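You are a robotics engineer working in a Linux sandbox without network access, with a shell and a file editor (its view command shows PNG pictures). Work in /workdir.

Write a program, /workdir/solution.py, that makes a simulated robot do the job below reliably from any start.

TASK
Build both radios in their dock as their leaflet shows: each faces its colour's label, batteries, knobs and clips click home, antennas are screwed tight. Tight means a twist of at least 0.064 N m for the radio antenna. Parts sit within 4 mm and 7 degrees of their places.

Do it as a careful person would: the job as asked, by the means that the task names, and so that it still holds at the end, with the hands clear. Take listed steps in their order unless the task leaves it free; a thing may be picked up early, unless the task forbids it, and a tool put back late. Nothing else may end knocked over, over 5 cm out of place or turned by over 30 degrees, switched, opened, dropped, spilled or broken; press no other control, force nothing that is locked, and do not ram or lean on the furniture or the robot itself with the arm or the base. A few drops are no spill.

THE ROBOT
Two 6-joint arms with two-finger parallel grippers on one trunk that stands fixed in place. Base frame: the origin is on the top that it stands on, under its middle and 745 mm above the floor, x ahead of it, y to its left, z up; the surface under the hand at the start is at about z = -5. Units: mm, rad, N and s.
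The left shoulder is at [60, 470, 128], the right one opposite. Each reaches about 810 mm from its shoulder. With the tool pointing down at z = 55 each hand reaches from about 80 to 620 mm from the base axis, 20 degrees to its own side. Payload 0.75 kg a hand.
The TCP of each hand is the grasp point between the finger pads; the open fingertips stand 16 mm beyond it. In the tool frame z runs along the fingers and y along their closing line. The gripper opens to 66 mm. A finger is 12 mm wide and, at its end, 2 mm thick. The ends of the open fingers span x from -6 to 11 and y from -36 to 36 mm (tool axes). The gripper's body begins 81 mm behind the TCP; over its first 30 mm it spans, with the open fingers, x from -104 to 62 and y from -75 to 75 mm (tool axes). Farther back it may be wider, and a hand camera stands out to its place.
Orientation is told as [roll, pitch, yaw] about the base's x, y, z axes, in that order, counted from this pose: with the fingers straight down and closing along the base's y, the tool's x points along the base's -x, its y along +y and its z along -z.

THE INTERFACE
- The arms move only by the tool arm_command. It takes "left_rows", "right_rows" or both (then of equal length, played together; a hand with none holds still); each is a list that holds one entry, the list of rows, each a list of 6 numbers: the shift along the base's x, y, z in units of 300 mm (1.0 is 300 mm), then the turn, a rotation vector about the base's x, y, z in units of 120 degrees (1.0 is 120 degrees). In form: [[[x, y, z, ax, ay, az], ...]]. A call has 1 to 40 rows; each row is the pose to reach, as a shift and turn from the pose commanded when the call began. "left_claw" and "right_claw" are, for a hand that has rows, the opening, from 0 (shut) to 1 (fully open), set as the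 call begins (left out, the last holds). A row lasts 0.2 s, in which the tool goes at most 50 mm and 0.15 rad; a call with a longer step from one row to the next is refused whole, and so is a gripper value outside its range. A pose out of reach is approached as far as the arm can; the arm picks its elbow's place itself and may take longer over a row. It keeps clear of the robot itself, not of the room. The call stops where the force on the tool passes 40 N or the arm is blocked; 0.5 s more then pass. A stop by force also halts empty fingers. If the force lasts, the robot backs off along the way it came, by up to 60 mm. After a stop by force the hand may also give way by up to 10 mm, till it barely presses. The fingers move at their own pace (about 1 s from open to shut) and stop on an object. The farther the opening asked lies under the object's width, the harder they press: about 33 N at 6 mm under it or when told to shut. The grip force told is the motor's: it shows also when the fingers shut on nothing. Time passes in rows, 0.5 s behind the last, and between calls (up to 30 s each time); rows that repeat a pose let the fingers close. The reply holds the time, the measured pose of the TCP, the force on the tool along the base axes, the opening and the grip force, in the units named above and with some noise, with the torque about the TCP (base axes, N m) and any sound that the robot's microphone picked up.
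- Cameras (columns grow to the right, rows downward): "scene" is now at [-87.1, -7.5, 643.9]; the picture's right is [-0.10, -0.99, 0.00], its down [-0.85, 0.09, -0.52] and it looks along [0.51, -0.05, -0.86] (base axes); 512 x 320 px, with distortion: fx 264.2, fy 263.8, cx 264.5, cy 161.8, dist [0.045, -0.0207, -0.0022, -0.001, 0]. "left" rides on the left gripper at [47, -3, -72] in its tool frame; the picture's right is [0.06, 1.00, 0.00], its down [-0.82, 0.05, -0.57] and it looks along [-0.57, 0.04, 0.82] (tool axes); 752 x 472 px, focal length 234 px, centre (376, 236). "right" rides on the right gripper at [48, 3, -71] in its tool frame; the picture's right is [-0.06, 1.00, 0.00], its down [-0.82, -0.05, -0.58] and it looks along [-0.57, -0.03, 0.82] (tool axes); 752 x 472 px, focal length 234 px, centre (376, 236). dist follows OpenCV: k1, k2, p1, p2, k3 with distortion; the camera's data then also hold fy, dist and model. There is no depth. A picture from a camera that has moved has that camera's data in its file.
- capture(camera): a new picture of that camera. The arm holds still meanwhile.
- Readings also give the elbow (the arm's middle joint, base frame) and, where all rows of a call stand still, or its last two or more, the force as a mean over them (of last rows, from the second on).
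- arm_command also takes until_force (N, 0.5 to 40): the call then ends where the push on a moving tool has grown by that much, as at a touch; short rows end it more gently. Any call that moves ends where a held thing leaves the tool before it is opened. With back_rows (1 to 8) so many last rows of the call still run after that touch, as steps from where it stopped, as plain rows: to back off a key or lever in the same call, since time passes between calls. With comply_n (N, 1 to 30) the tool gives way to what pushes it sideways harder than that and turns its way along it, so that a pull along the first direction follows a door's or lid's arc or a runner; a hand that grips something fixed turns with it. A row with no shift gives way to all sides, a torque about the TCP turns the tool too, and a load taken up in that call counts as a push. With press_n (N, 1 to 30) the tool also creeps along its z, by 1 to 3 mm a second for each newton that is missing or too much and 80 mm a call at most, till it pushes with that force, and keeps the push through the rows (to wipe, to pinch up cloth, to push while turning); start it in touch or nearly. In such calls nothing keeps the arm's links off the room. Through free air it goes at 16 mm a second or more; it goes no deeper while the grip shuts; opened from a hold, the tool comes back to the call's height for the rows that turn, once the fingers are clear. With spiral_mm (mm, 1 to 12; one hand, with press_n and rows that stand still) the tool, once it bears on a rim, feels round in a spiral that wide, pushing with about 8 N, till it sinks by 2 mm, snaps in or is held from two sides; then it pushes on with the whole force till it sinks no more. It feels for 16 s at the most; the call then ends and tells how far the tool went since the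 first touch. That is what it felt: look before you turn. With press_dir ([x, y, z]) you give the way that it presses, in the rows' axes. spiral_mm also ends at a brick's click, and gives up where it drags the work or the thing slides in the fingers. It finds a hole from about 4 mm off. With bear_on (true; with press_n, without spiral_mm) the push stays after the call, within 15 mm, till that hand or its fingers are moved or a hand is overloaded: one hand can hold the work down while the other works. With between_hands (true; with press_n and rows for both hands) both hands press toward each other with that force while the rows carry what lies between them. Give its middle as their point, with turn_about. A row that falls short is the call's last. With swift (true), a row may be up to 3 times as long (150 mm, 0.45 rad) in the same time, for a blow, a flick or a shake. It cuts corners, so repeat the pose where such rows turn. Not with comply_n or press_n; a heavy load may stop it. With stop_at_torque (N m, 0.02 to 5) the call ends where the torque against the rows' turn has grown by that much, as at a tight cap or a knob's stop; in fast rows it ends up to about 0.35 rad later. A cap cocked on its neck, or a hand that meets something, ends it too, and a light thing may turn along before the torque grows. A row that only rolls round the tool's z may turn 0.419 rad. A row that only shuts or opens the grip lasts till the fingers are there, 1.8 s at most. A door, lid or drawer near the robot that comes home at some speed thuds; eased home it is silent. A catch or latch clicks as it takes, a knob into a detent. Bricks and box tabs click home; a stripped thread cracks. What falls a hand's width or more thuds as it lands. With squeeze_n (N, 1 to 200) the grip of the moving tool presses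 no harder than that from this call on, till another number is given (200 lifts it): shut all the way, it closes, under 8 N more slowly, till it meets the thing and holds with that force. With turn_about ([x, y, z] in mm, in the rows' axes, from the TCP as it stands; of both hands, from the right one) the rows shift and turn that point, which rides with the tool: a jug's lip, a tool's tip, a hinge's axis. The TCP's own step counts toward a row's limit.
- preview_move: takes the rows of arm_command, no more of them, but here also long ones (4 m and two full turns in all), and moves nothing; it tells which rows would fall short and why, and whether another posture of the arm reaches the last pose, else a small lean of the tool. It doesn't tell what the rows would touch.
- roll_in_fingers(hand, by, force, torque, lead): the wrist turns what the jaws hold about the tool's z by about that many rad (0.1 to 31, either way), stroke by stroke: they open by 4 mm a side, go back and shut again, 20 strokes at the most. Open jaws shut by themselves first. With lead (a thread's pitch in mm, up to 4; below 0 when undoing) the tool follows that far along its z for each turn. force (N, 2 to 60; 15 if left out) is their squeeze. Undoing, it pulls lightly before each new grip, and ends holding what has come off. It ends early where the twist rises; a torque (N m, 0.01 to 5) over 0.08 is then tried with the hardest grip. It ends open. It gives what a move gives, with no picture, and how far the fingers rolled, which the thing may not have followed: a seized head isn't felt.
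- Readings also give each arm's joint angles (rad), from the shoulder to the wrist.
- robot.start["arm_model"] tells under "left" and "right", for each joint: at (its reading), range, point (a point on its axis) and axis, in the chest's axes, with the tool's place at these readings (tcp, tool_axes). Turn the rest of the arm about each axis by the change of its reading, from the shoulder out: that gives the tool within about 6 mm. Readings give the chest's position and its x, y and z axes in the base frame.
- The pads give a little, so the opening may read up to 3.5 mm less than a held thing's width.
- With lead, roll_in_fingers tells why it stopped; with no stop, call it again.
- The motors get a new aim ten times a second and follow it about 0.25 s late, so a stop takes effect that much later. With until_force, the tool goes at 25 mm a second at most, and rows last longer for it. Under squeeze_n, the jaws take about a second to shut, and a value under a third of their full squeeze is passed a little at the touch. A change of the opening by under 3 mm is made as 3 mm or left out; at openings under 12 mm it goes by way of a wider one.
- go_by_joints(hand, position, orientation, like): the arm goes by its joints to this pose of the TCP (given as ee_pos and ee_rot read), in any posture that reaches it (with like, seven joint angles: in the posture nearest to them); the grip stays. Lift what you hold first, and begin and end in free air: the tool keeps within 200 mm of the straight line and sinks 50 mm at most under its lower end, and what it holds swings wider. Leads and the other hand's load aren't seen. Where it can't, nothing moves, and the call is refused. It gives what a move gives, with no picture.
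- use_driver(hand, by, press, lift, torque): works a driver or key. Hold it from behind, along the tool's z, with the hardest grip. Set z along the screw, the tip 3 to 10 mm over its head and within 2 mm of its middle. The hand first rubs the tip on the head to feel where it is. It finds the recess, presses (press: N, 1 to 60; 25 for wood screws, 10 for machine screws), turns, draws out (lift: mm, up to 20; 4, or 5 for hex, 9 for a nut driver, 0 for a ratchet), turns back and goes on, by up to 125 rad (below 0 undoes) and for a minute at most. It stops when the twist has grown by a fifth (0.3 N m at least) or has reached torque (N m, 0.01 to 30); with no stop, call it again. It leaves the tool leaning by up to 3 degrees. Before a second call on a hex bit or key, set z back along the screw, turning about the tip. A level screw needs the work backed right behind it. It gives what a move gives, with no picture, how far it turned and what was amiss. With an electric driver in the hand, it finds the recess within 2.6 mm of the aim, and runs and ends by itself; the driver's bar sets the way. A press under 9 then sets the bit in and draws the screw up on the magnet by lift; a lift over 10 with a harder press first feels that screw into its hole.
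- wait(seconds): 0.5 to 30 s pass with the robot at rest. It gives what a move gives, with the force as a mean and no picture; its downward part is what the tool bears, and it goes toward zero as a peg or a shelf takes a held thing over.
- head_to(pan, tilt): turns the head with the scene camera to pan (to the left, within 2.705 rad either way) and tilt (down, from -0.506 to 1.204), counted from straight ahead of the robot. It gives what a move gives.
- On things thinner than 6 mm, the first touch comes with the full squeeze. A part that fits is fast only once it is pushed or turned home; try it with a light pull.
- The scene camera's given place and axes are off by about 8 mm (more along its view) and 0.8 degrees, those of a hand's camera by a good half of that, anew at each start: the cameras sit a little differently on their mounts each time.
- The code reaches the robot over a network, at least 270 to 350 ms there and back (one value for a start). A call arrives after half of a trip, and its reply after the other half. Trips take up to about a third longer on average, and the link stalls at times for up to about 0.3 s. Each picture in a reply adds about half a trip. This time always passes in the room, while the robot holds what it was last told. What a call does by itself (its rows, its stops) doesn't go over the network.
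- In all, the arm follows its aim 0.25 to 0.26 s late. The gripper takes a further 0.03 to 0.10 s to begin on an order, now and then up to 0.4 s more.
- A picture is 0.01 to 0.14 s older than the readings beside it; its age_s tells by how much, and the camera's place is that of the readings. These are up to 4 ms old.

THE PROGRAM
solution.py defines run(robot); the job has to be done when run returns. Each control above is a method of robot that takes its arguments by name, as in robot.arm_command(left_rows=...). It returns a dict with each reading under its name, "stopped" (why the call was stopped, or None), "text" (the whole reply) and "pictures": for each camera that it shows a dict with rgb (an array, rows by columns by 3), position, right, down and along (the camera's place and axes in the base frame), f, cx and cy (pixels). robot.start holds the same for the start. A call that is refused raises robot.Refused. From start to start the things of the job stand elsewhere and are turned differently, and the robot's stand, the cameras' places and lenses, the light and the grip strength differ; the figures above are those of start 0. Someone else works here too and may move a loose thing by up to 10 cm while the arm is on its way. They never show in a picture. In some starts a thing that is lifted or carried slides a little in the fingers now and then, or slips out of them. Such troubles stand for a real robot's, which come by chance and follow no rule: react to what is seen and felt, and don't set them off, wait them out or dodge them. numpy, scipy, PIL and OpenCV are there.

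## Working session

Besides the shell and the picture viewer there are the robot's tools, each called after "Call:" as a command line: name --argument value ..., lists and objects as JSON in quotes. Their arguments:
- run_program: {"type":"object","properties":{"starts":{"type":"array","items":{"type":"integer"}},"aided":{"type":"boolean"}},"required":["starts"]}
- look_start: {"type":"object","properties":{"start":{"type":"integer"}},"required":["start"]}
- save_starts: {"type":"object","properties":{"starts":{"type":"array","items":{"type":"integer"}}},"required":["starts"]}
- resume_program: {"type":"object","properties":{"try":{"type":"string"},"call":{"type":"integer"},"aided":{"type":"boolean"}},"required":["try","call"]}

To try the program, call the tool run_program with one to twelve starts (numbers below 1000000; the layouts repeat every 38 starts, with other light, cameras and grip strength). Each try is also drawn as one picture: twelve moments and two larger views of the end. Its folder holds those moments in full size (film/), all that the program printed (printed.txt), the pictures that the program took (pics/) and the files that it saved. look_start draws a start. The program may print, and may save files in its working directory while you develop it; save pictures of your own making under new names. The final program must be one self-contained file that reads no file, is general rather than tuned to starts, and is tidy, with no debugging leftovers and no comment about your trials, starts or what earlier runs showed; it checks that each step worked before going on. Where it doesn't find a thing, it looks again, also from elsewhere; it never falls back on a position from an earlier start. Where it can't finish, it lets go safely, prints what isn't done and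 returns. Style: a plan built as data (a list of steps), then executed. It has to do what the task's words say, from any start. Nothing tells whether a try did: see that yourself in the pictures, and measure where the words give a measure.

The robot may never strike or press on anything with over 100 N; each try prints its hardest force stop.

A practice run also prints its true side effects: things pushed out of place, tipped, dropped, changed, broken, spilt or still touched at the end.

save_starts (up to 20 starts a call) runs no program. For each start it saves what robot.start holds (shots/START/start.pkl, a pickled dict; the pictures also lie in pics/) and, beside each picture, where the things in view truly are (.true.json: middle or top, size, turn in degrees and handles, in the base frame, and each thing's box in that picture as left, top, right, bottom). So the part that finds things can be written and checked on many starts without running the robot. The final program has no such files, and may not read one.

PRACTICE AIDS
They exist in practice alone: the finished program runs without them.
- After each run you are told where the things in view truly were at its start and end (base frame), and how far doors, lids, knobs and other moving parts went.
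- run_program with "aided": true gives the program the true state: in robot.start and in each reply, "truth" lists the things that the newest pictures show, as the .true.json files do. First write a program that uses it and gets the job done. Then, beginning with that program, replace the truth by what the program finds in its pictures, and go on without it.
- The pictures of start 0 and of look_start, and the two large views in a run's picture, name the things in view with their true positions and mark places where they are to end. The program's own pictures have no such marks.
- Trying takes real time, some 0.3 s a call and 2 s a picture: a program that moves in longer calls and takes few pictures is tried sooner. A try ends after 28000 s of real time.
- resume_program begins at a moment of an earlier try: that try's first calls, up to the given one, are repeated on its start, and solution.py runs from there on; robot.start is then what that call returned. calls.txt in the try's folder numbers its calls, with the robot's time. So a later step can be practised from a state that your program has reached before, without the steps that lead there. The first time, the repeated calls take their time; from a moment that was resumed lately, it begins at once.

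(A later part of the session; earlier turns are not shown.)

```bash
cd /workdir && cat src/b_shapes.py src/c_vision.py
```

```text
# ---------------------------------------------------------------- the things of the job

TABLE_Z = -10.0
DOCK_TOP, POCKET_Z = 42.0, 20.0
SIDES = (-1, 1)

DOCK = Thing(Shape(
    box((-100, 100), (-55, 55), (0, DOCK_TOP), DARK, 2, 4),
    box((-78, -22), (-49, -30), (42.1, 42.3), YELLOW), box((22, 78), (-49, -30), (42.1, 42.3), BLUE),
    *[box((s * 20.5, s * 79.5), (-21.5, 21.5), (42, 42.05), DARK) for s in SIDES]))
BOARD = Thing(Shape(box((-380, 380), (-110, 130), (-.6, -.5), LIGHT, 0, 8),
                    box((-379.5, 379.5), (-109.5, 129.5), (TABLE_Z, -.7), spacing=50)))
BOARD_RIM = Thing(Shape(*[box((s * 379, s * 380), (-110, 130), (TABLE_Z, 0), spacing=50) for s in SIDES],
                        *[box((-380, 380), (y - .5, y + .5), (TABLE_Z, 0), spacing=50) for y in (-110, 130)]))
STANDS = [Thing(shape, pose((s * x, y, 0))) for s in SIDES for x, y, shape in (
    (270, 70, Shape(*[box((-20, 20), (k * 9, k * 13), (0, 18), GREY, .5) for k in SIDES])),
    (325, -30, Shape(box((-12, 12), (-8, 8), (0, 62), GREY, 1))),
    (345, 70, Shape(lathe(0, 0, [(0, 12), (10, 12)], GREY))))]
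FIXTURES = [DOCK, BOARD] + STANDS
SHEET = np.array([(-210, -92, 1), (210, -92, 1), (210, 43, 265), (-210, 43, 265)], float)
LEAFLET = Shape(Solid([*SHEET - 4 * Y, *SHEET + 3 * Y], spacing=50),
                Solid([*SHEET * (.7, 1, 1), (-147, 96, 0), (147, 96, 0)], spacing=50))


def body_shape(ink):
    """A radio's body, from the middle of its underside; the screen looks along -y."""
    return Shape(box((-28, 28), (-20, 2), (0, 110), ink, 4), box((-28, 28), (-8, 20), (0, 26), ink, 3.6),
                 *[box((s * 25, s * 28), (-2, 13.6), (22, 84.5), ink, .5) for s in SIDES],
                 *[lathe(x, -9, [(110, 3), (118, 3)], sides=8) for x in (-19.3, 0, 19.3)],
                 box((-22, 22), (-20.3, -20.1), (37, 102), DARK), box((-28.3, -28.1), (-15, -3), (58, 90), DARK))


BATTERY = Shape(box((-24, 24), (-8, 8), (0, 78), DARK, 2), box((-17, 17), (8.1, 8.3), (20, 50), LIGHT))
CLIP = Shape(box((-15, 15), (-10.5, 10.5), (55, 68), DARK, 1.8), box((-12, 12), (7.6, 10.5), (0, 56), DARK, .4))
GREY_KNOB = Shape(lathe(0, 0, [(0, 7.4), (22, 7.4)], GREY, 1.2, 1.2),
                  *[lathe(0, 0, [(z - .1, 6.8), (z + .1, 6.8)], GREY) for z in (0, 22)])
RED_KNOB = Shape(lathe(0, 0, [(0, 7.1), (17, 7.1)], RED, 1, 1.2))
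ANTENNA = Shape(lathe(0, 0, [(0, 7.5), (46, 7.5), (55, 5.5)], DARK), lathe(0, 0, [(53, 5.5), (85, 5)], DARK, 1))


def finger_pieces(sections, side, ink=NONE, spacing=4.0):
    """Solids between cross-sections (z, x from, x to, y from, y to); y counts outward from the pad."""
    rings = [[(x, side * y, z) for x in (x0, x1) for y in (y0, y1)] for z, x0, x1, y0, y1 in sections]
    return [Solid(a + b, ink, 0, spacing) for a, b in zip(rings, rings[1:])]


FINGER_TIP = [(16, -1.47, 8.37, 0, 1.88), (-15, -12.67, 14.62, 3.09, 15.43)]
FINGER_ROOT = [(-14, -12.67, 14.62, 2.8, 15.43), (-35, -27, 22, 4, 25), (-45, -31, 29, 5, 28),
               (-56, -31, 29, 5.5, 29), (-72, -22, 22, 5.5, 30)]
FINGERS = [Shape(*finger_pieces(FINGER_TIP, s, DARK, 1), *finger_pieces(FINGER_ROOT, s, spacing=12)) for s in SIDES]
OPEN = 66.0


def fingers_at(tool, gap):
    return [Thing(shape, tool @ pose(Y * s * gap / 2)) for s, shape in zip(SIDES, FINGERS)]


# ---------------------------------------------------------------- kinds of parts and ways to hold them

PAD_X, TIP_Z = 3.5, 16.0  # the middle of the pads and the fingers' ends, in the tool's frame
PINCH = np.array([PAD_X, 0, 12])
STAND_OFF, LIFT = 50.0, 45.0  # how far the tool comes along its fingers to a part, and how far it leaves upward
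TILTS = [0, 180] + [s * t for s in SIDES for t in (15, 30, 38, 45, 52, 60, 75, 90, 105, 120, 135, 150)]
Grip = namedtuple("Grip", "pose width opening cost")


def backed(tool, by):
    return tool @ pose(-Z * by)


def lifted(tool, by):
    return pose(Z * by) @ tool


class Kind:
    """A kind of part; its rests are the tilts about x, in degrees, at which it can be put down."""

    def __init__(self, name, shape, ink, is_round, rests, choice):
        self.name, self.shape, self.ink, self.round, self.rests = name, shape, ink, is_round, rests
        self.footprint = np.prod(sorted(shape.high - shape.low)[:2])
        self.grips = [grip for grip in choice if self.room(grip.pose, grip.width + 6) > 2
                      and self.room(backed(grip.pose, STAND_OFF), grip.opening) > 8]

    def room(self, tool, gap):
        """How far the fingers stay from the part itself."""
        return min(Thing(self.shape).distance(carry(f.pose, f.shape.points)).min() for f in fingers_at(tool, gap))


def grips(across, width, points, fits, cost=0.0, tilts=TILTS, way=-Z):
    """Tool poses in a part's frame that pinch it at these points, coming this way or tilted away from it.

    Each fit tells how far the fingertips pass the point, and how much wider than the part they open.
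    """
    found = []
    for (k, point), tilt, (n, (depth, play)), s in itertools.product(enumerate(points), tilts, enumerate(fits), SIDES):
        along = rot(across * tilt * DEG) @ way
        turn = np.stack([np.cross(s * across, along), s * across, along], 1)
        tool = pose(point - turn @ (PAD_X, 0, TIP_Z - depth), turn)
        found.append(Grip(tool, width, min(width + play, OPEN), cost + .5 * k + 1.5 * n))
    return found


DEEP, SHALLOW = [(7, 12), (3, 12), (2, 6)], [(6, 12), (3, 12), (.5, 12), (.5, 6)]
BODY_GRIPS = [
    *grips(Y, 22, [(0, -9, 94), (0, -9, 60), (0, -9, 103)], [(18, 12), (7, 12)]),
    *grips(X, 56, [(0, -9, 97), (0, -7, 50), (0, 0, 16)], [(6, 12)], 1),
    *grips(Y, 22, [(-18, -9, 97)], [(7, 12)], 1, (-45, -60, -75, -90)),
    *grips(Y, 22, [(18, -9, 97)], [(7, 12)], 1, (45, 60, 75, 90))]
YELLOW_BODY = Kind("yellow body", body_shape(YELLOW), YELLOW, False, (0, 90, -96), BODY_GRIPS)
BLUE_BODY = Kind("blue body", body_shape(BLUE), BLUE, False, (0, 90, -96), BODY_GRIPS)
BATTERIES = Kind("battery", BATTERY, DARK, False, (0, 90, -90),
                 grips(X, 48, [(0, 0, 66), (0, 0, 39), (0, 0, 10)], DEEP) + grips(Y, 16, [(0, 0, 64)], DEEP[:1], 1)
                 + grips(X, 48, [(0, 3.5, 72), (0, 5.5, 72)], DEEP[:2], 0, [0]))
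CLIPS = Kind("clip", CLIP, DARK, False, (72, -90),
             grips(X, 30, [(0, 0, 61.5), (0, 5, 61.5)], [(13, 12)] + DEEP) + grips(Y, 21, [(0, 0, 61.5)], DEEP[:1], 1)
             + grips(X, 24, [(0, 9, 38), (0, 9, 20)], SHALLOW[1::2], 4, [s * t for s in SIDES for t in (45, 70, 95)]))
GREY_KNOBS = Kind("grey knob", GREY_KNOB, GREY, True, (0, 90, -90),
                  grips(X, 14.8, [(0, 0, 11), (0, 0, 15)], SHALLOW) + grips(Z, 22, [(0, 0, 11)], SHALLOW, 1, [0], -Y))
RED_KNOBS = Kind("red knob", RED_KNOB, RED, True, (0, 90, -90),
                 grips(X, 14.2, [(0, 0, 10)], SHALLOW) + grips(Z, 17, [(0, 0, 8.5)], SHALLOW, 1, [0], -Y))
ANTENNAS = Kind("antenna", ANTENNA, DARK, True, (0, 90, -90), grips(X, 15, [(0, 0, 38)], SHALLOW))
KNOBS = GREY_KNOBS, RED_KNOBS


class Part(Thing):
    """A thing to be built in, with the views that show it where it is now."""

    def __init__(self, kind, frame, views=()):
        super().__init__(kind.shape, frame)
        self.kind, self.views, self.doubtful = kind, list(views), False

    def flip(self, axis):
        self.pose = self.pose @ pose(self.shape.middle, rot(axis * np.pi)) @ pose(-self.shape.middle)
        return self


# ---------------------------------------------------------------- pictures and outlines

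CIRCLE = rot(Z * np.linspace(0, 2 * np.pi, 16, False)[:, None]) @ X
BURNT_OUT = 249


def camera_pose(picture):
    turn = np.stack([picture["right"], picture["down"], picture["along"]], 1)
    return pose(picture["position"], rot(rotvec(turn)))


def sample(image, pixels, smooth=True, outside=None):
    """The image's values at these pixels (an array of any shape whose last axis is column, row)."""
    flat = pixels.reshape(-1, 2).astype(np.float32)
    rows = np.pad(flat, ((0, 1024 - len(flat) % 1024), (0, 0))).reshape(-1, 1024, 2)
    border = dict(borderMode=cv2.BORDER_REPLICATE) if outside is None else dict(borderValue=(outside,) * 4)
    values = cv2.remap(image, np.clip(rows, -9, 9999), None, int(smooth), **border)
    return values.reshape((-1,) + image.shape[2:])[:len(flat)].reshape(pixels.shape[:-1] + image.shape[2:])


class View:
    """A picture without distortion, and the pose of the camera that took it."""

    def __init__(self, picture, frame):
        self.rgb, self.f, self.pose = np.ascontiguousarray(picture["rgb"], np.uint8), picture["f"], frame
        self.centre = np.array([picture["cx"], picture["cy"]]) - .5
        if "dist" in picture:
            lens = np.array([[self.f, 0, self.centre[0]], [0, picture["fy"], self.centre[1]], [0, 0, 1]])
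            plain = lens.copy()
            plain[1, 1] = self.f
            self.rgb = cv2.undistort(self.rgb, lens, np.array(picture["dist"], float), None, plain)
        self.blind, self.blurred = np.zeros(self.rgb.shape[:2], np.uint8), {}

    @property
    def eye(self):
        return self.pose[:3, 3]

    def project(self, points):
        local = carry(inv(self.pose), points)
        return self.f * local[..., :2] / np.maximum(local[..., 2:], 1e-3) + self.centre

    def on_level(self, pixels, height):
        """Where the rays of these pixels meet the level plane at that height."""
        rays = np.c_[(pixels - self.centre) / self.f, np.ones(len(pixels))] @ self.pose[:3, :3].T
        return self.eye + rays * (height - self.eye[2]) / rays[:, 2:]

    def shows(self, points):
        return sample(self.blind, self.project(points), False, 1) == 0

    def cover(self, things, margin=0):
        """The mask of the pixels that the things take up, widened by a margin."""
        mask = np.zeros_like(self.blind)
        for thing in things:
            eye = carry(inv(thing.pose), self.eye)
            for solid in thing.shape.solids:
                points = carry(thing.pose, np.vstack([solid.corners, solid.outline(eye)[0]]))
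                points = points[(points - self.eye) @ self.pose[:3, 2] > 5]
                if len(points) > 2:
                    corners = cv2.convexHull(np.round(self.project(points) * 4).astype(np.int32))
                    cv2.fillConvexPoly(mask, corners, 1, shift=2)
        return cv2.dilate(mask, np.ones((2 * margin + 1,) * 2, np.uint8))

    def outline(self, thing, others=()):
        """The visible points of a thing's outline, the way out of it at each, their inks and their weights."""
        eye, solids = carry(inv(thing.pose), self.eye), thing.shape.solids
        rims = {k: solid.outline(eye) for k, solid in enumerate(solids) if solid.ink != NONE}
        owner = np.concatenate([np.full(len(rim[0]), k) for k, rim in rims.items()])
        points, out, spans = (np.concatenate(column) for column in zip(*rims.values()))
        points, out = carry(thing.pose, points), out @ thing.pose[:3, :3].T
        inks = np.array([solid.ink for solid in solids])[owner]
        is_print = np.array([np.ptp(solid.corners, axis=0).min() < .3 for solid in solids])[owner]
        beside, first, behind = points + out * np.where(is_print, 0, .3)[:, None], np.full(len(inks), np.inf), 0 * inks
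        for other in dict.fromkeys([thing, *others]):
            for k, (near, ink, entry) in enumerate(other.meets(self.eye, beside)):
                closer = (entry < first[near]) & ((other is not thing) | (owner[near] != k))
                first[near[closer]], behind[near[closer]] = entry[closer], ink
        seen = self.shows(points) & (first > .998)
        weight = np.minimum(spans * self.f / 3, 2) * np.where((behind == inks) & ~is_print, .2, 1)
        return points[seen], out[seen], inks[seen], weight[seen]

    def outlines(self, things, others=()):
        return [np.concatenate(column) for column in zip(*[self.outline(t, [*things, *others]) for t in things])]

    def contrast(self, pixels, out, inks, blur):
        """How well (-1 to 1) the picture, blurred by so many pixels, shows outline points at these pixels."""
        if blur not in self.blurred:
            self.blurred[blur] = cv2.GaussianBlur(self.rgb, (0, 0), blur * .6)
        normal, seen = unit((out @ self.pose[:3, :3])[:, :2]), sample(self.blind, pixels, False, 1) == 0
        if GREY in inks:  # neither darker nor lighter for sure, so only the direction of the edge counts
            right, down = normal.T
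            return (sample(self.grain, pixels) * np.c_[right ** 2 - down ** 2, 2 * right * down]).sum(-1) * seen
        inner, outer = (sample(self.blurred[blur], pixels + s * blur * normal).astype(np.float32) for s in SIDES)
        drop = np.einsum("...ij,ij->...i", inner - outer, INKS[inks]) / ((inner + outer) @ INKS[LIGHT] / 2 + 15)
        return np.tanh(2.5 * drop) * seen

    @cached_property
    def grain(self):
        """At each pixel, the cosine and the sine of twice the direction in which the tone changes sharply."""
        down, right = np.gradient(self.tone - cv2.GaussianBlur(self.tone, (0, 0), 2))
        return np.dstack([right ** 2 - down ** 2, 2 * right * down]) / (right ** 2 + down ** 2 + 4e-5)[..., None]

    @cached_property
    def tone(self):
        return np.log(cv2.GaussianBlur(self.rgb @ INKS[LIGHT], (0, 0), .7) + 15)

    @cached_property
    def white(self):
        """The colour of the bright ground; the more of the picture is burnt out, the farther it is off the scale."""
        shown = np.median(self.rgb[self.tone >= np.percentile(self.tone[self.blind == 0], 70)], 0)
        burnt = np.mean(self.rgb[self.blind == 0] > BURNT_OUT)
        return (shown * (1 + 1.4 * burnt ** 3)).astype(np.float32)

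    def trust(self, points, inks):
        """How much it counts what shows at outline points: grey is lost where the picture is burnt out."""
        burnt = sample(self.rgb, self.project(points)[:, None] + 2 * CIRCLE[::2, :2]).mean(2).min(1) > BURNT_OUT
        return np.where(burnt & (inks == GREY), .25, 1)

    def edges(self, points, out, inks, reach):
        """The picture's edges across each outline point: how many pixels beyond it, and how clear (0 to 1)."""
        normal = unit((out @ self.pose[:3, :3])[:, :2])[:, None]
        steps = np.arange(-reach - 2, reach + 2.1, .5)
        pixels = self.project(points)[:, None] + normal * steps[:, None]
        along = normal[..., ::-1] * (-1, 1)
        colours = np.mean([sample(self.rgb, pixels + n * along) for n in (-1, 0, 1)], 0, np.float32)
        fall, light = colours[:, 1:-5] - colours[:, 5:-1], colours @ INKS[LIGHT]
        drop = (fall @ INKS[inks][..., None])[..., 0]
        drop[inks == GREY] = 1.5 * length(fall[inks == GREY])
        before, at, after = drop[:, :-2], drop[:, 1:-1], drop[:, 2:]
        peak = (at >= before) & (at > after) & (sample(self.blind, pixels[:, 4:-4], False, 1) == 0)
        offsets = steps[4:-4] + np.clip((before - after) / np.minimum(before - 2 * at + after, -1e-6), -1, 1) / 4
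        glare = .9 * (light[:, 8:] - light[:, :-8]) / (light[:, 8:] + light[:, :-8] + 1)  # light spreads into dark
        return offsets + glare, peak * np.tanh(np.maximum(at / (light[:, 4:-4] + 15) - .04, 0) / .25)

    def gains(self, points, out, pivot):
        """By how many pixels each outline point moves outward with a step about the pivot."""
        depth = (points - self.eye) @ self.pose[:3, 2]
        gain = out * (self.f / depth / length((out @ self.pose[:3, :3])[:, :2]))[:, None]
        return np.c_[gain, np.cross(points - pivot, gain)]

    def pull(self, outline, pivot, reach):
        """Normal equations (6 x 7) for the step about the pivot that lays an outline on the picture's edges."""
        points, out, inks, weight = outline
        if not len(points):
            return np.zeros((6, 7))
        offsets, clear = self.edges(points, out, inks, reach)
        best = np.arange(len(points)), (clear * np.exp(-.5 * (offsets / reach) ** 2)).argmax(1)
        rows, scale = self.gains(points, out, pivot), max(reach / 3.5, .6)
        weight = weight * clear[best] / (1 + (offsets[best] / scale) ** 2) ** 2 / (2 * scale) ** 2
        return (rows * weight[:, None]).T @ np.c_[rows, offsets[best]]

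    def ballot(self, outline, pivot, reach):
        """A function that tells, for many steps about the pivot, how much of the outline comes to lie on edges."""
        points, out, inks, weight = outline
        clear, rows = self.edges(points, out, inks, reach)[1] ** .7, self.gains(points, out, pivot)

        def count(steps, slack):
            bell = -np.linspace(-1, 1, int(4 * slack) + 1) ** 2
            table = np.pad(ndimage.grey_dilation(clear, structure=bell[None]), ((0, 0), (1, 1)), constant_values=.1)
            cells = np.clip((2 * (steps @ rows.T + reach) + 1.5).astype(int), 0, table.shape[1] - 1)
            return table[np.arange(len(rows)), cells] @ weight

        return count

    def support(self, outline):
        """How much of the outline lies on an edge of the picture, and how much there is of it."""
        points, out, inks, weight = outline
        if not len(points):
            return np.zeros(2)
        (offsets, clear), weight = self.edges(points, out, inks, 2), weight * self.trust(points, inks)
        return np.array([weight @ (np.clip(1.8 - np.abs(offsets), 0, 1) * (clear > .1)).max(1), weight.sum()])


def share_of(support):
    return support[0] / max(support[1], 5)


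def settle(frame, pull, reaches, spread, prior=None):
    """Moves a pose onto the pictures' edges; pull(pose, reach) gives the normal equations."""
    prior, stiffness = frame if prior is None else prior, np.linalg.inv(spread)
    for reach in reaches:
        system = pull(frame, reach)
        step = np.linalg.solve(system[:, :6] + stiffness, system[:, 6] + stiffness @ change(frame, prior))
        frame = moved(frame, step)
    return frame


def hunt(frame, spread, merit, rounds, count=400):
    """Random search that narrows in on the pose of highest merit(poses, round)."""
    mean = np.zeros(6)
    for stage in rounds:
        steps = mean + DICE.standard_normal((count, 6)) @ np.linalg.cholesky(spread + doubt(.01, .001)).T
        best = steps[np.argsort(-merit(moved(frame, steps), stage))[:count // 16]]
        mean, spread = best.mean(0), 1.2 * np.cov(best.T) + .05 * spread
    return moved(frame, mean)


def fixture_pull(view, others, reach):
    system = view.pull(view.outlines(FIXTURES, others), view.eye, reach)
    system[:, 6] *= -1
    return system


def locate_camera(view, spread, others=()):
    """Finds a view's pose from the dock and the board; returns the share of their outline that fits."""
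    prior = view.pose
    points, out, inks, _ = view.outlines([DOCK, BOARD], others)
    chosen = DICE.permutation(np.flatnonzero(length(points - view.eye) < 2 * view.eye[2] + 100))[:400]
    if len(chosen) < 20:
        return 0.0
    points, out, inks = points[chosen], out[chosen], inks[chosen]

    def seen_from(frames):
        return view.project(carry(prior @ inv(frames), points))

    def merit(frames, blur):
        return view.contrast(seen_from(frames), out, inks, blur).mean(1)

    def pull(frame, reach):
        view.pose = frame
        return fixture_pull(view, others, reach)

    scatter = np.median(length(seen_from(moved(prior, DICE.multivariate_normal(np.zeros(6), spread, 30))).std(0)))
    start = hunt(prior, spread, merit, (7, 7, 5, 5, 4, 3, 2), 600) if scatter > 2.5 else prior
    view.pose = settle(start, pull, (7, 5, 3, 2, 2) if scatter > 1 else (5, 3, 2), spread, prior)
    return share_of(view.support(view.outlines([DOCK, BOARD], others)))
```

```bash
cd /workdir && cat src/d_arm.py src/e_room.py
```

```text
# ---------------------------------------------------------------- an arm

UPPER_ARM, FOREARM, HAND = np.array([59.55, 0, 300]), 300.0, 199.7
EASY_SPAN = 584.0  # from shoulder to wrist
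LOWEST = np.array([-3.0, -1.7, .47, -2.6, .3, -2.97])
HIGHEST = np.array([3.0, 1.17, 2.95, 2.6, 2.1, 2.97])
EASY_RANGE = (-2.9, -1.6, .7, -2.5, .35, -2.9), (2.9, 1.1, 2.9, 2.5, 1.78, 2.9)  # for the turning points of a way
SAG = np.array([0, -.017, -.007, 0, 0, 0])  # by how much a joint's aim has to lead it against gravity
FRICTION = np.array([.002, .010, .005, .0025, .003, .002])  # and against friction, either way
STIFFNESS = np.array([43, 265, 227, 10, 37, 10]) * 1000.0  # N mm per rad
DOWN = np.diag([-1.0, 1, -1])


def links(joints):
    """Elbow and tool pose, seen from the shoulder."""
    q = np.moveaxis(np.asarray(joints), -1, 0)[..., None]
    waist = rot(Z * q[0])
    elbow, forearm = waist @ rot(Y * q[1]) @ UPPER_ARM, waist @ rot(Y * (q[1] + q[2]))
    hand = forearm @ rot(Z * q[3]) @ rot(Y * q[4]) @ rot(Z * q[5])
    return elbow, pose(elbow + forearm[..., 2] * FOREARM + hand[..., 2] * HAND, hand)


def joints_for(tool):
    """The joint angles for a tool pose seen from the shoulder; out of reach, the elbow comes out straight."""
    x, y, z = np.moveaxis(tool[..., :3, 3] - tool[..., :3, 2] * HAND, -1, 0)
    span, upper, crank = np.sqrt(x * x + y * y + z * z), length(UPPER_ARM), np.arctan2(UPPER_ARM[0], UPPER_ARM[2])
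    waist = np.arctan2(y, x)
    lean = np.arctan2(np.hypot(x, y), z)
    lean -= np.arccos(np.clip((upper ** 2 + span ** 2 - FOREARM ** 2) / (2 * upper * span), -1, 1))
    bend = np.arccos(np.clip((span ** 2 - upper ** 2 - FOREARM ** 2) / (2 * upper * FOREARM), -1, 1))
    m = (rot(Z * waist[..., None]) @ rot(Y * (lean + bend)[..., None])).swapaxes(-1, -2) @ tool[..., :3, :3]
    return np.stack([waist, lean - crank, bend + crank, np.arctan2(m[..., 1, 2], m[..., 0, 2]),
                     np.arccos(np.clip(m[..., 2, 2], -1, 1)), np.arctan2(m[..., 2, 1], -m[..., 2, 0])], -1)


def within_limits(joints):
    bracket_free = (joints[..., 4] < 1.8) | (np.abs(joints[..., 5]) < 2.1)
    return ((joints > LOWEST) & (joints < HIGHEST)).all(-1) & bracket_free


class Calibration:
    """Learns from the hand's pictures where the shoulder, the joints' zeros and the camera truly are."""

    LOOSE = np.r_[[12] * 3, [1.2 * DEG] * 3, np.array([.1, 1, 1, 4, 2, 2]) * DEG, [4] * 3, [.7 * DEG] * 3]
    NOISE = doubt(.35, .08)

    def __init__(self, shoulder, mount):
        self.nominal = shoulder, mount
        self.errors, self.spread = np.zeros(18), np.diag(self.LOOSE ** 2)
        self.sightings, self.finger_sighting = [], None

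    def shoulder(self, errors=None):
        return moved(self.nominal[0], (self.errors if errors is None else errors)[..., :6])

    def mount(self, errors=None):
        return moved(self.nominal[1], (self.errors if errors is None else errors)[..., 12:])

    def tool(self, joints, errors=None):
        errors = self.errors if errors is None else errors
        return self.shoulder(errors) @ links(joints + errors[..., 6:12])[1]

    def elbow(self, joints):
        return carry(self.shoulder(), links(joints + self.errors[6:12])[0])

    def camera(self, joints, errors=None):
        return self.tool(joints, errors) @ self.mount(errors)

    def joints(self, tool):
        return joints_for(inv(self.shoulder()) @ tool) - self.errors[6:12]

    def slopes(self, model):
        """How a pose that depends on the errors changes with each of them (... x 6 x 18)."""
        trials = self.errors + np.diag(self.LOOSE) * 1e-3
        here = model(self.errors)
        steps = change(here, model(trials.reshape((18,) + (1,) * (here.ndim - 2) + (18,))))
        return np.moveaxis(steps, 0, -1) / (self.LOOSE * 1e-3)

    def camera_doubt(self, joints):
        slopes = self.slopes(lambda errors: self.camera(joints, errors))
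        return slopes @ self.spread @ slopes.T + self.NOISE

    def add(self, joints, camera, system):
        """Takes in that the camera was found at that pose, with the normal equations that held it there."""
        self.sightings.append((joints, camera, np.linalg.solve(np.eye(6) + system[:, :6] @ self.NOISE, system)))
        self.solve()

    def add_fingers(self, mount, system):
        self.finger_sighting = mount, np.linalg.solve(np.eye(6) + system[:, :6] @ doubt(.15, .03), system)
        self.solve()

    def solve(self):
        joints, cameras, systems = (np.array(column) for column in zip(*self.sightings))
        terms = [(lambda errors: self.camera(joints, errors), cameras, systems)]
        if self.finger_sighting:
            mount, system = self.finger_sighting
            terms.append((lambda errors: self.mount(errors) @ np.eye(4)[None], mount[None], system[None]))
        for robust in (0, 1, 1):
            matrix, vector = np.diag(self.LOOSE ** -2.0), -self.errors / self.LOOSE ** 2
            for model, found, system in terms:
                miss, slopes = change(found, model(self.errors))[..., None], self.slopes(model)
                strain = system[..., :6] @ miss
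                trusted = slopes.swapaxes(1, 2) / (1 + robust * (miss * strain).sum(1) / 20)[..., None]
                matrix += (trusted @ system[..., :6] @ slopes).sum(0)
                vector += (trusted @ (system[..., 6:] - strain)).sum(0)[:, 0]
            self.spread = np.linalg.inv(matrix)
            self.errors = self.errors + self.spread @ vector


class Arm:
    """One arm: its readings, its moves in the dock's frame and its camera."""

    def __init__(self, robot, side):
        self.robot, self.side, self.name = robot, side, "left" if side < 0 else "right"
        self.shoulder = pose((60, -470 * side, 128))
        self.snaps = self.pops = 0  # heard as parts click home, and as they come loose again
        self.read(robot.start)
        self.lead = np.clip(0, SAG - FRICTION, SAG + FRICTION)  # of each joint's aim over the joint
        self.mount = inv(self.shoulder @ links(self.joints)[1]) @ camera_pose(robot.start["pictures"][self.name])
        self.rest = joints_for(pose((210, 0, 170), DOWN))
        self.model = self.base = self.load = self.grasp = None

    def read(self, reply):
        turn = Rotation.from_euler("xyz", reply[self.name + "_ee_rot"]).as_matrix() @ DOWN
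        self.joints = joints_for(inv(self.shoulder) @ pose(reply[self.name + "_ee_pos"], turn))
        self.gap, self.force = reply[self.name + "_finger_gap"], np.array(reply[self.name + "_wrist_force"])
        self.twist = -turn[:, 2] @ reply[self.name + "_moment"]
        heard = str(reply.get("heard"))
        self.snaps, self.pops = self.snaps + heard.count("snap"), self.pops + heard.count("pop")
        return reply

    @property
    def clicks(self):
        return self.snaps - self.pops

    @property
    def tool(self):
        return self.model.tool(self.joints)

    def eased(self, tool):
        """The tool pose, leaned toward the shoulder about its fingertips where the arm would else be stretched."""
        outward = tool[..., :3, 3] - self.model.shoulder()[:3, 3]
        lean = np.clip((length(outward - tool[..., :3, 2] * HAND) - EASY_SPAN) / (.85 * HAND), 0, .4)
        step = np.concatenate([0 * outward, unit(np.cross(outward, Z)) * lean[..., None]], -1)
        return moved(tool @ pose(PINCH), step) @ pose(-PINCH)

    def command(self, rows, gap=None, **options):
        """Plays the rows; returns why they were stopped, or None."""
        if gap is not None:
            options[self.name + "_claw"] = float(np.clip(gap / OPEN, 0, 1))
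        try:
            return self.read(self.robot.arm_command(**{self.name + "_rows": [rows.tolist()]}, **options))["stopped"]
        except self.robot.Refused as refusal:
            raise Setback(str(refusal)) from refusal

    def follow(self, path, gap=None, dwell=1, push=None):
        """Goes through these joint angles, one a row, aiming ahead of each joint by what it trails.

        A move that is to end in touch has a push: so many newtons are to bear straight down at its end.
        """
        steps = np.diff([self.joints, *path], axis=0)
        aims = path + SAG + FRICTION * np.sign(steps) * (np.abs(steps) > 5e-4)
        if push:
            levers = (links(path[-1])[1][2, 3] - links(path[-1] + 1e-3 * np.eye(6))[1][:, 2, 3]) / 1e-3
            aims += np.linspace(.5, 1, len(aims) + 1)[1:, None] * push * levers / STIFFNESS
        jump = change(links(self.joints + self.lead)[1], links(aims[0])[1])
        extra_rows = int(max(length(jump[:3]) / 47, length(jump[3:]) / .14))
        ramp = np.linspace(self.joints + self.lead, aims[0], extra_rows + 2)
        aims = np.vstack([ramp[1:-1], aims] + [aims[-1]] * dwell)
        for batch in (aims[k:k + 40] for k in range(0, max(len(aims) - 1, 1), 39)):
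            rows = change(links(self.joints + self.lead)[1], links(batch)[1]) / np.repeat([300, 120 * DEG], 3)
            stopped = self.command(rows, gap)
            self.lead = np.clip(0 if stopped else batch[-1] - self.joints, SAG - FRICTION, SAG + FRICTION)
            if stopped and push is None:
                raise Setback("the %s arm was %s" % (self.name, stopped))
            if stopped:
                return
        sliding = np.abs(steps[-2:].sum(0)) > 2 * FRICTION + .005
        self.lead = np.where(sliding, aims[-1] - path[-1], self.lead) if push is None else aims[-1] - self.joints

    def paced(self, corners, speed=34.0):
        """Rows along straight pieces between joint angles, gathering and losing speed gently."""
        corners = [self.joints, *corners]
        fine = np.vstack([np.linspace(a, b, 40) for a, b in zip(corners, corners[1:])])
        steps = change(links(fine[:-1])[1], links(fine[1:])[1])
        joint_steps = np.abs(np.diff(fine, axis=0)).max(1)
        cost = np.max([length(steps[:, :3]) / speed, length(steps[:, 3:]) / .115, joint_steps / .16], 0)
        way = np.r_[0, np.cumsum(cost + 1e-9)]
        count = int(way[-1] + 1.9)
        pace = np.minimum(1, .55 * np.minimum(np.arange(count) + 1, count - np.arange(count)))
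        marks = np.cumsum(pace) / pace.sum() * way[-1]
        return np.stack([np.interp(marks, way, column) for column in fine.T], 1)

    def line(self, goal, start=None):
        """Joint angles along the straight line of the tool to a pose."""
        start = self.tool if start is None else start
        step = change(start, goal)
        count = int(max(length(step[:3]) / 8, length(step[3:]) / .08)) + 1
        return self.model.joints(moved(start, np.linspace(0, 1, count + 1)[1:, None] * step))

    def slide(self, goal, speed=12.0, **options):
        return self.follow(self.paced(self.line(goal), speed), **options)

    def trim(self, goal, point, within=.7, height=1.5):
        """Brings a point of the tool to where the goal has it; the outer joints, which stick least, do the last bit."""
        target, outer = carry(goal, point), np.eye(6)[2:5]
        for _ in range(6):
            miss = target - carry(self.tool, point)
            if length(miss[:2]) > 3.5 or length(change(self.tool, goal)[3:]) > 1.5 * DEG:
                self.slide(goal)
            elif length(miss[:2]) > within or abs(miss[2]) > height:
                slopes = (carry(self.model.tool(self.joints + 1e-3 * outer), [point])[:, 0] - target + miss) / 1e-3
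                used = slice(0 if abs(miss[2]) > .7 * height or abs(goal[2, 2]) < .9 else 1, 3)
                weight = np.array([1, 1, .5])
                step = np.linalg.lstsq((slopes[used] * weight).T, miss * weight, rcond=.1)[0] @ outer[used]
                self.follow([self.joints + .8 * step])
            else:
                break
        _ > 3 and trace("trim", _, target - carry(self.tool, point), change(self.tool, goal)[3:] / DEG)  # DEBUG

    def roll(self, angle, pace, **options):
        """Turns the hand about its own axis, by so many rad a row."""
        axis, count = links(self.joints + self.lead)[1][:3, 2], int(abs(angle) / pace) + 1
        turns = rotvec(rot(np.minimum(np.arange(1, count + 3) / count, 1)[:, None] * angle * axis))
        return self.command(np.c_[0 * turns, turns / (120 * DEG)], **options)

    def grip(self, gap, **options):
        self.command(np.zeros((2, 6)), gap, **options)

    def capture(self):
        """A view from the hand's camera at the pose that the calibration expects."""
        picture = self.robot.capture(camera=self.name)["pictures"][self.name]
        view = View(picture, self.model.camera(self.joints))
        view.blind = view.cover(fingers_at(self.tool, self.gap), 4 if self.model.finger_sighting else 14)
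        view.arm, view.joints = self, self.joints  # DEBUG
        return view


# ---------------------------------------------------------------- keeping clear

def finger_balls():
    """Balls (x, y, z, radius) on the skin of a finger; y counts outward from the pad."""
    sections = np.array([(-70, -25, 25, 6, 30), (-50, -31, 30, 6, 28), (-35, -26, 24, 5, 25),
                         (-15, -16.5, 16.5, 3, 17), (0, -9, 13, 1.2, 10), (16, -2, 9, 0, 2.5)])
    balls = []
    for z in (16, 12, 8, 4, 0, -5, -10, -15, -22, -29, -36, -44, -52, -61):
        x0, x1, y0, y1 = (np.interp(z, sections[:, 0], column) for column in sections.T[1:])
        spacing = 6 - (z - 16) / 10
        across = [(x, y) for x in np.linspace(x0, x1, int((x1 - x0) / spacing) + 2) for y in (y0, y1)]
        along = [(x, y) for x in (x0, x1) for y in np.linspace(y0, y1, int((y1 - y0) / spacing) + 2)[1:-1]]
        balls += [(x, y, z, 0) for x, y in across + along]
    return np.array(balls)


FINGER_BALLS = finger_balls()
HAND_BALLS = np.array([(x, y, -85, 20) for x in (-22, 0, 22) for y in np.linspace(-63, 63, 7)]
                      + [(x, y, -115, 29) for x in (-54, -79, -104) for y in (-13, 13)]
                      + [(0, 0, z, 40) for z in (-115, -145, -175, -205)] + [(47, 0, -82, 19)])
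FOREARM_SHARES, FOREARM_RADIUS = np.linspace(0, .9, 8)[:, None], 42.0
TRUNK = Shape(lathe(0, 0, [(-20, 58), (50, 58)], spacing=30), lathe(0, 0, [(0, 35), (700, 35)], spacing=30))
ARM_BASE = Shape(box((-200, 0), (-107, 107), (-150, -107), spacing=50),
                 box((0, 107), (-107, 107), (-129, -128), DARK, spacing=50),
                 *[box(x, y, (-150, -126), DARK, spacing=50)
                   for x, y in (((104, 110), (-110, 110)), ((0, 110), (104, 110)), ((0, 110), (-110, -104)))],
                 lathe(0, 0, [(-128, 112), (-115, 112), (-98, 90)], DARK, spacing=30, sides=8),
                 *[lathe(0, 0, [(-128, radius), (top, radius)], spacing=30) for top, radius in ((-47, 78), (50, 58))])

# where the robot does not let a hand go, seen from that arm's shoulder
GUARDED = Thing(Shape(*[lathe(0, 0, [(-160, radius), (top, radius)], NONE, 12, 30)
                        for top, radius in ((-41, 111), (70, 60))]))


def hand_balls(gap, load=None, grasp=None):
    """Groups of balls that stand for the hand, and for the shape that it holds by that grasp, in the tool's frame."""
    fingers = np.vstack([(FINGER_BALLS + (0, gap / 2, 0, 0)) * (1, s, 1, 1) for s in SIDES])
    groups = [HAND_BALLS, fingers[fingers[:, 2] > -12], fingers[fingers[:, 2] <= -12]]
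    return groups + ([np.pad(carry(inv(grasp), load.points), ((0, 0), (0, 1)))] if load else [])


def room_for(centres, radii, things, within):
    """For each set of balls, how far it stays from the table and the things, up to `within`."""
    room = np.minimum((centres[..., 2] - radii).min(-1) - TABLE_Z, within)
    reach, columns = within + np.max(radii), np.ascontiguousarray(centres.swapaxes(1, 2))
    low, high = columns.min(2), columns.max(2)
    for thing in things:
        corners = carry(thing.pose, list(itertools.product(*zip(thing.shape.low, thing.shape.high))))
        near = (room > -25) & (low < corners.max(0) + reach).all(1) & (high > corners.min(0) - reach).all(1)
        if near.any():
            room[near] = np.minimum(room[near], (thing.distance(centres[near], reach) - radii).min(-1))
    return room


def hand_room(tools, balls, things, within=15.0):
    room = np.full(len(tools), float(within))
    for group in balls:
        open_ = room > -25
        room[open_] = np.minimum(room[open_], room_for(carry(tools[open_], group[:, :3]), group[:, 3], things, within))
    return room


def forearm(arm, joints):
    elbows, wrists = arm.model.elbow(joints), carry(arm.model.tool(joints), [-Z * HAND])
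    return elbows[:, None] * (1 - FOREARM_SHARES) + wrists * FOREARM_SHARES


def arm_room(arm, joints, balls, things, within=15.0):
    """For each posture, how far the hand and the forearm stay from the things and from the arm's own base."""
    if len(joints) > 1000:
        return np.concatenate([arm_room(arm, half, balls, things, within) for half in np.array_split(joints, 2)])
    room = np.minimum(hand_room(arm.model.tool(joints), balls, things, within),
                      room_for(forearm(arm, joints), FOREARM_RADIUS, things, within))
    tools, hand = links(joints)[1], np.vstack(balls[:3])
    near = length(tools[:, :2, 3]) < 270
    if near.any():
        from_guard = GUARDED.distance(carry(tools[near], hand[:, :3]), 50) - hand[:, 3]
        room[near] = np.minimum(room[near], 2 * from_guard.min(1))
    return room


def arm_as_things(arm):
    """Coarse hulls around an arm's links, for the other arm to keep off."""
    star = np.array(list(itertools.product((-1, 1), repeat=3))) * .85
    balls, elbow = np.vstack(hand_balls(arm.gap)), arm.model.elbow(arm.joints)
    hand = carry(arm.tool, (balls[:, None, :3] + star * (balls[:, None, 3:] + 3)).reshape(-1, 3))
    limbs = [np.vstack([end + star * FOREARM_RADIUS for end in (elbow, other)])
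             for other in (carry(arm.tool, -Z * HAND), arm.model.shoulder()[:3, 3])]
    return [Thing(Shape(Solid(corners, spacing=30))) for corners in [hand] + limbs]


def low_ways(arm, goal, count=500):
    """Ways to the goal for a load that should not have far to fall; the lowest and shortest come first."""
    shares, by_joints = np.linspace(0, 1, 21), arm.model.tool(np.linspace(arm.joints, goal, 21))
    start, end = by_joints[[0, -1]]
    a, b, ways = start[:3, 3], end[:3, 3], []
    for k in range(count):
        bends = a + np.sort(DICE.uniform(-.3, 1.3, (2, 1)), 0).clip(0, 1) * (b - a)
        bends += DICE.uniform((-140, -140, 0), (140, 140, 170), (2, 3)) * DICE.uniform(0, 1, 3) * min(k / 100, 1)
        corners = np.array([a, *bends, b])
        marks = np.r_[0, np.cumsum(length(np.diff(corners, axis=0)) + 1)]
        places = np.stack([np.interp(shares * marks[-1], marks, column) for column in corners.T], 1)
        turns = (by_joints if k % 2 else moved(start, shares[:, None] * change(start, end)))[:, :3, :3]
        ways.append(((marks[-1] + 300) * places[:, 2].mean(), pose(places, turns)))
    joints = arm.model.joints(arm.eased(np.array([way for _, way in sorted(ways, key=lambda way: way[0])])))
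    joints[:, 0], joints[:, -1] = arm.joints, goal
    return joints[within_limits(joints[:, 2:-2]).all(1) & (np.abs(np.diff(joints, axis=1)).max((1, 2)) < .45), 1:]


def find_way(arm, goal, balls, things):
    """Joint angles to pass on a free way to the goal, or None."""
    ends = np.array([arm.joints, goal])
    room_at_ends = np.minimum(arm_room(arm, ends, balls, things, 20) - 1.5, 18)
    tips = arm.model.tool(ends)[:, :3, 3]

    def clear(joints):
        away = length(arm.model.tool(joints)[:, None, :3, 3] - tips)
        needed = np.minimum((room_at_ends + .15 * np.maximum(away - 10, 0)).min(1), 18)
        return (within_limits(joints) | (away.min(1) < 60)) & (arm_room(arm, joints, balls, things, 20) >= needed)

    def free(a, b):
        return clear(np.linspace(a, b, int(np.max(np.abs(b - a) * (6, 6, 5, 2, 2.5, 1.3)) * 6) + 2)).all()

    def raised(joints, by):
        higher = arm.model.joints(moved(arm.model.tool(joints), np.r_[Z * by, 0, 0, 0]))
        higher[[3, 5]] = np.where(np.abs(higher - joints)[[3, 5]].max() < 1, higher[[3, 5]], joints[[3, 5]])
        return higher.clip(*EASY_RANGE)

    if arm.load:
        ways = low_ways(arm, goal)
        for station in (9, 4, 14, 1, 17, 7, 12):
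            ways = ways[clear(ways[:, station])] if len(ways) else ways
        for way in ways[:20]:
            if all(free(a, b) for a, b in zip([ends[0], *way], way)):
                return way
    if free(*ends):
        return [goal]
    for up, down in ((60, 0), (0, 60), (60, 60), (130, 0), (0, 130), (130, 60), (60, 130), (130, 130), (220, 220)):
        corners = [ends[0], raised(ends[0], up), raised(goal, down), goal]
        if all(free(a, b) for a, b in zip(corners, corners[1:])):
            return corners[1:]
    trees = [[[end]] for end in ends]
    for k in range(1500):
        tree, other = trees[k % 2], trees[1 - k % 2]
        branch = tree[DICE.integers(len(tree))]
        twig = (raised(branch[-1], DICE.uniform(0, 200))
                + DICE.normal(size=6) * (.2, .1, .1, .3, .1, .6) * DICE.uniform()
                + DICE.uniform(-.3, .4) * np.array([0, -1, 1, 0, 0, 0])).clip(*EASY_RANGE)
        if free(branch[-1], twig):
            tree.append([*branch, twig])
            for onward in sorted(other, key=lambda onward: length(onward[-1] - twig) + len(onward))[:2]:
                if free(twig, onward[-1]):
                    return (onward + tree[-1][::-1] if k % 2 else tree[-1] + onward[::-1])[1:]
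    return None
```

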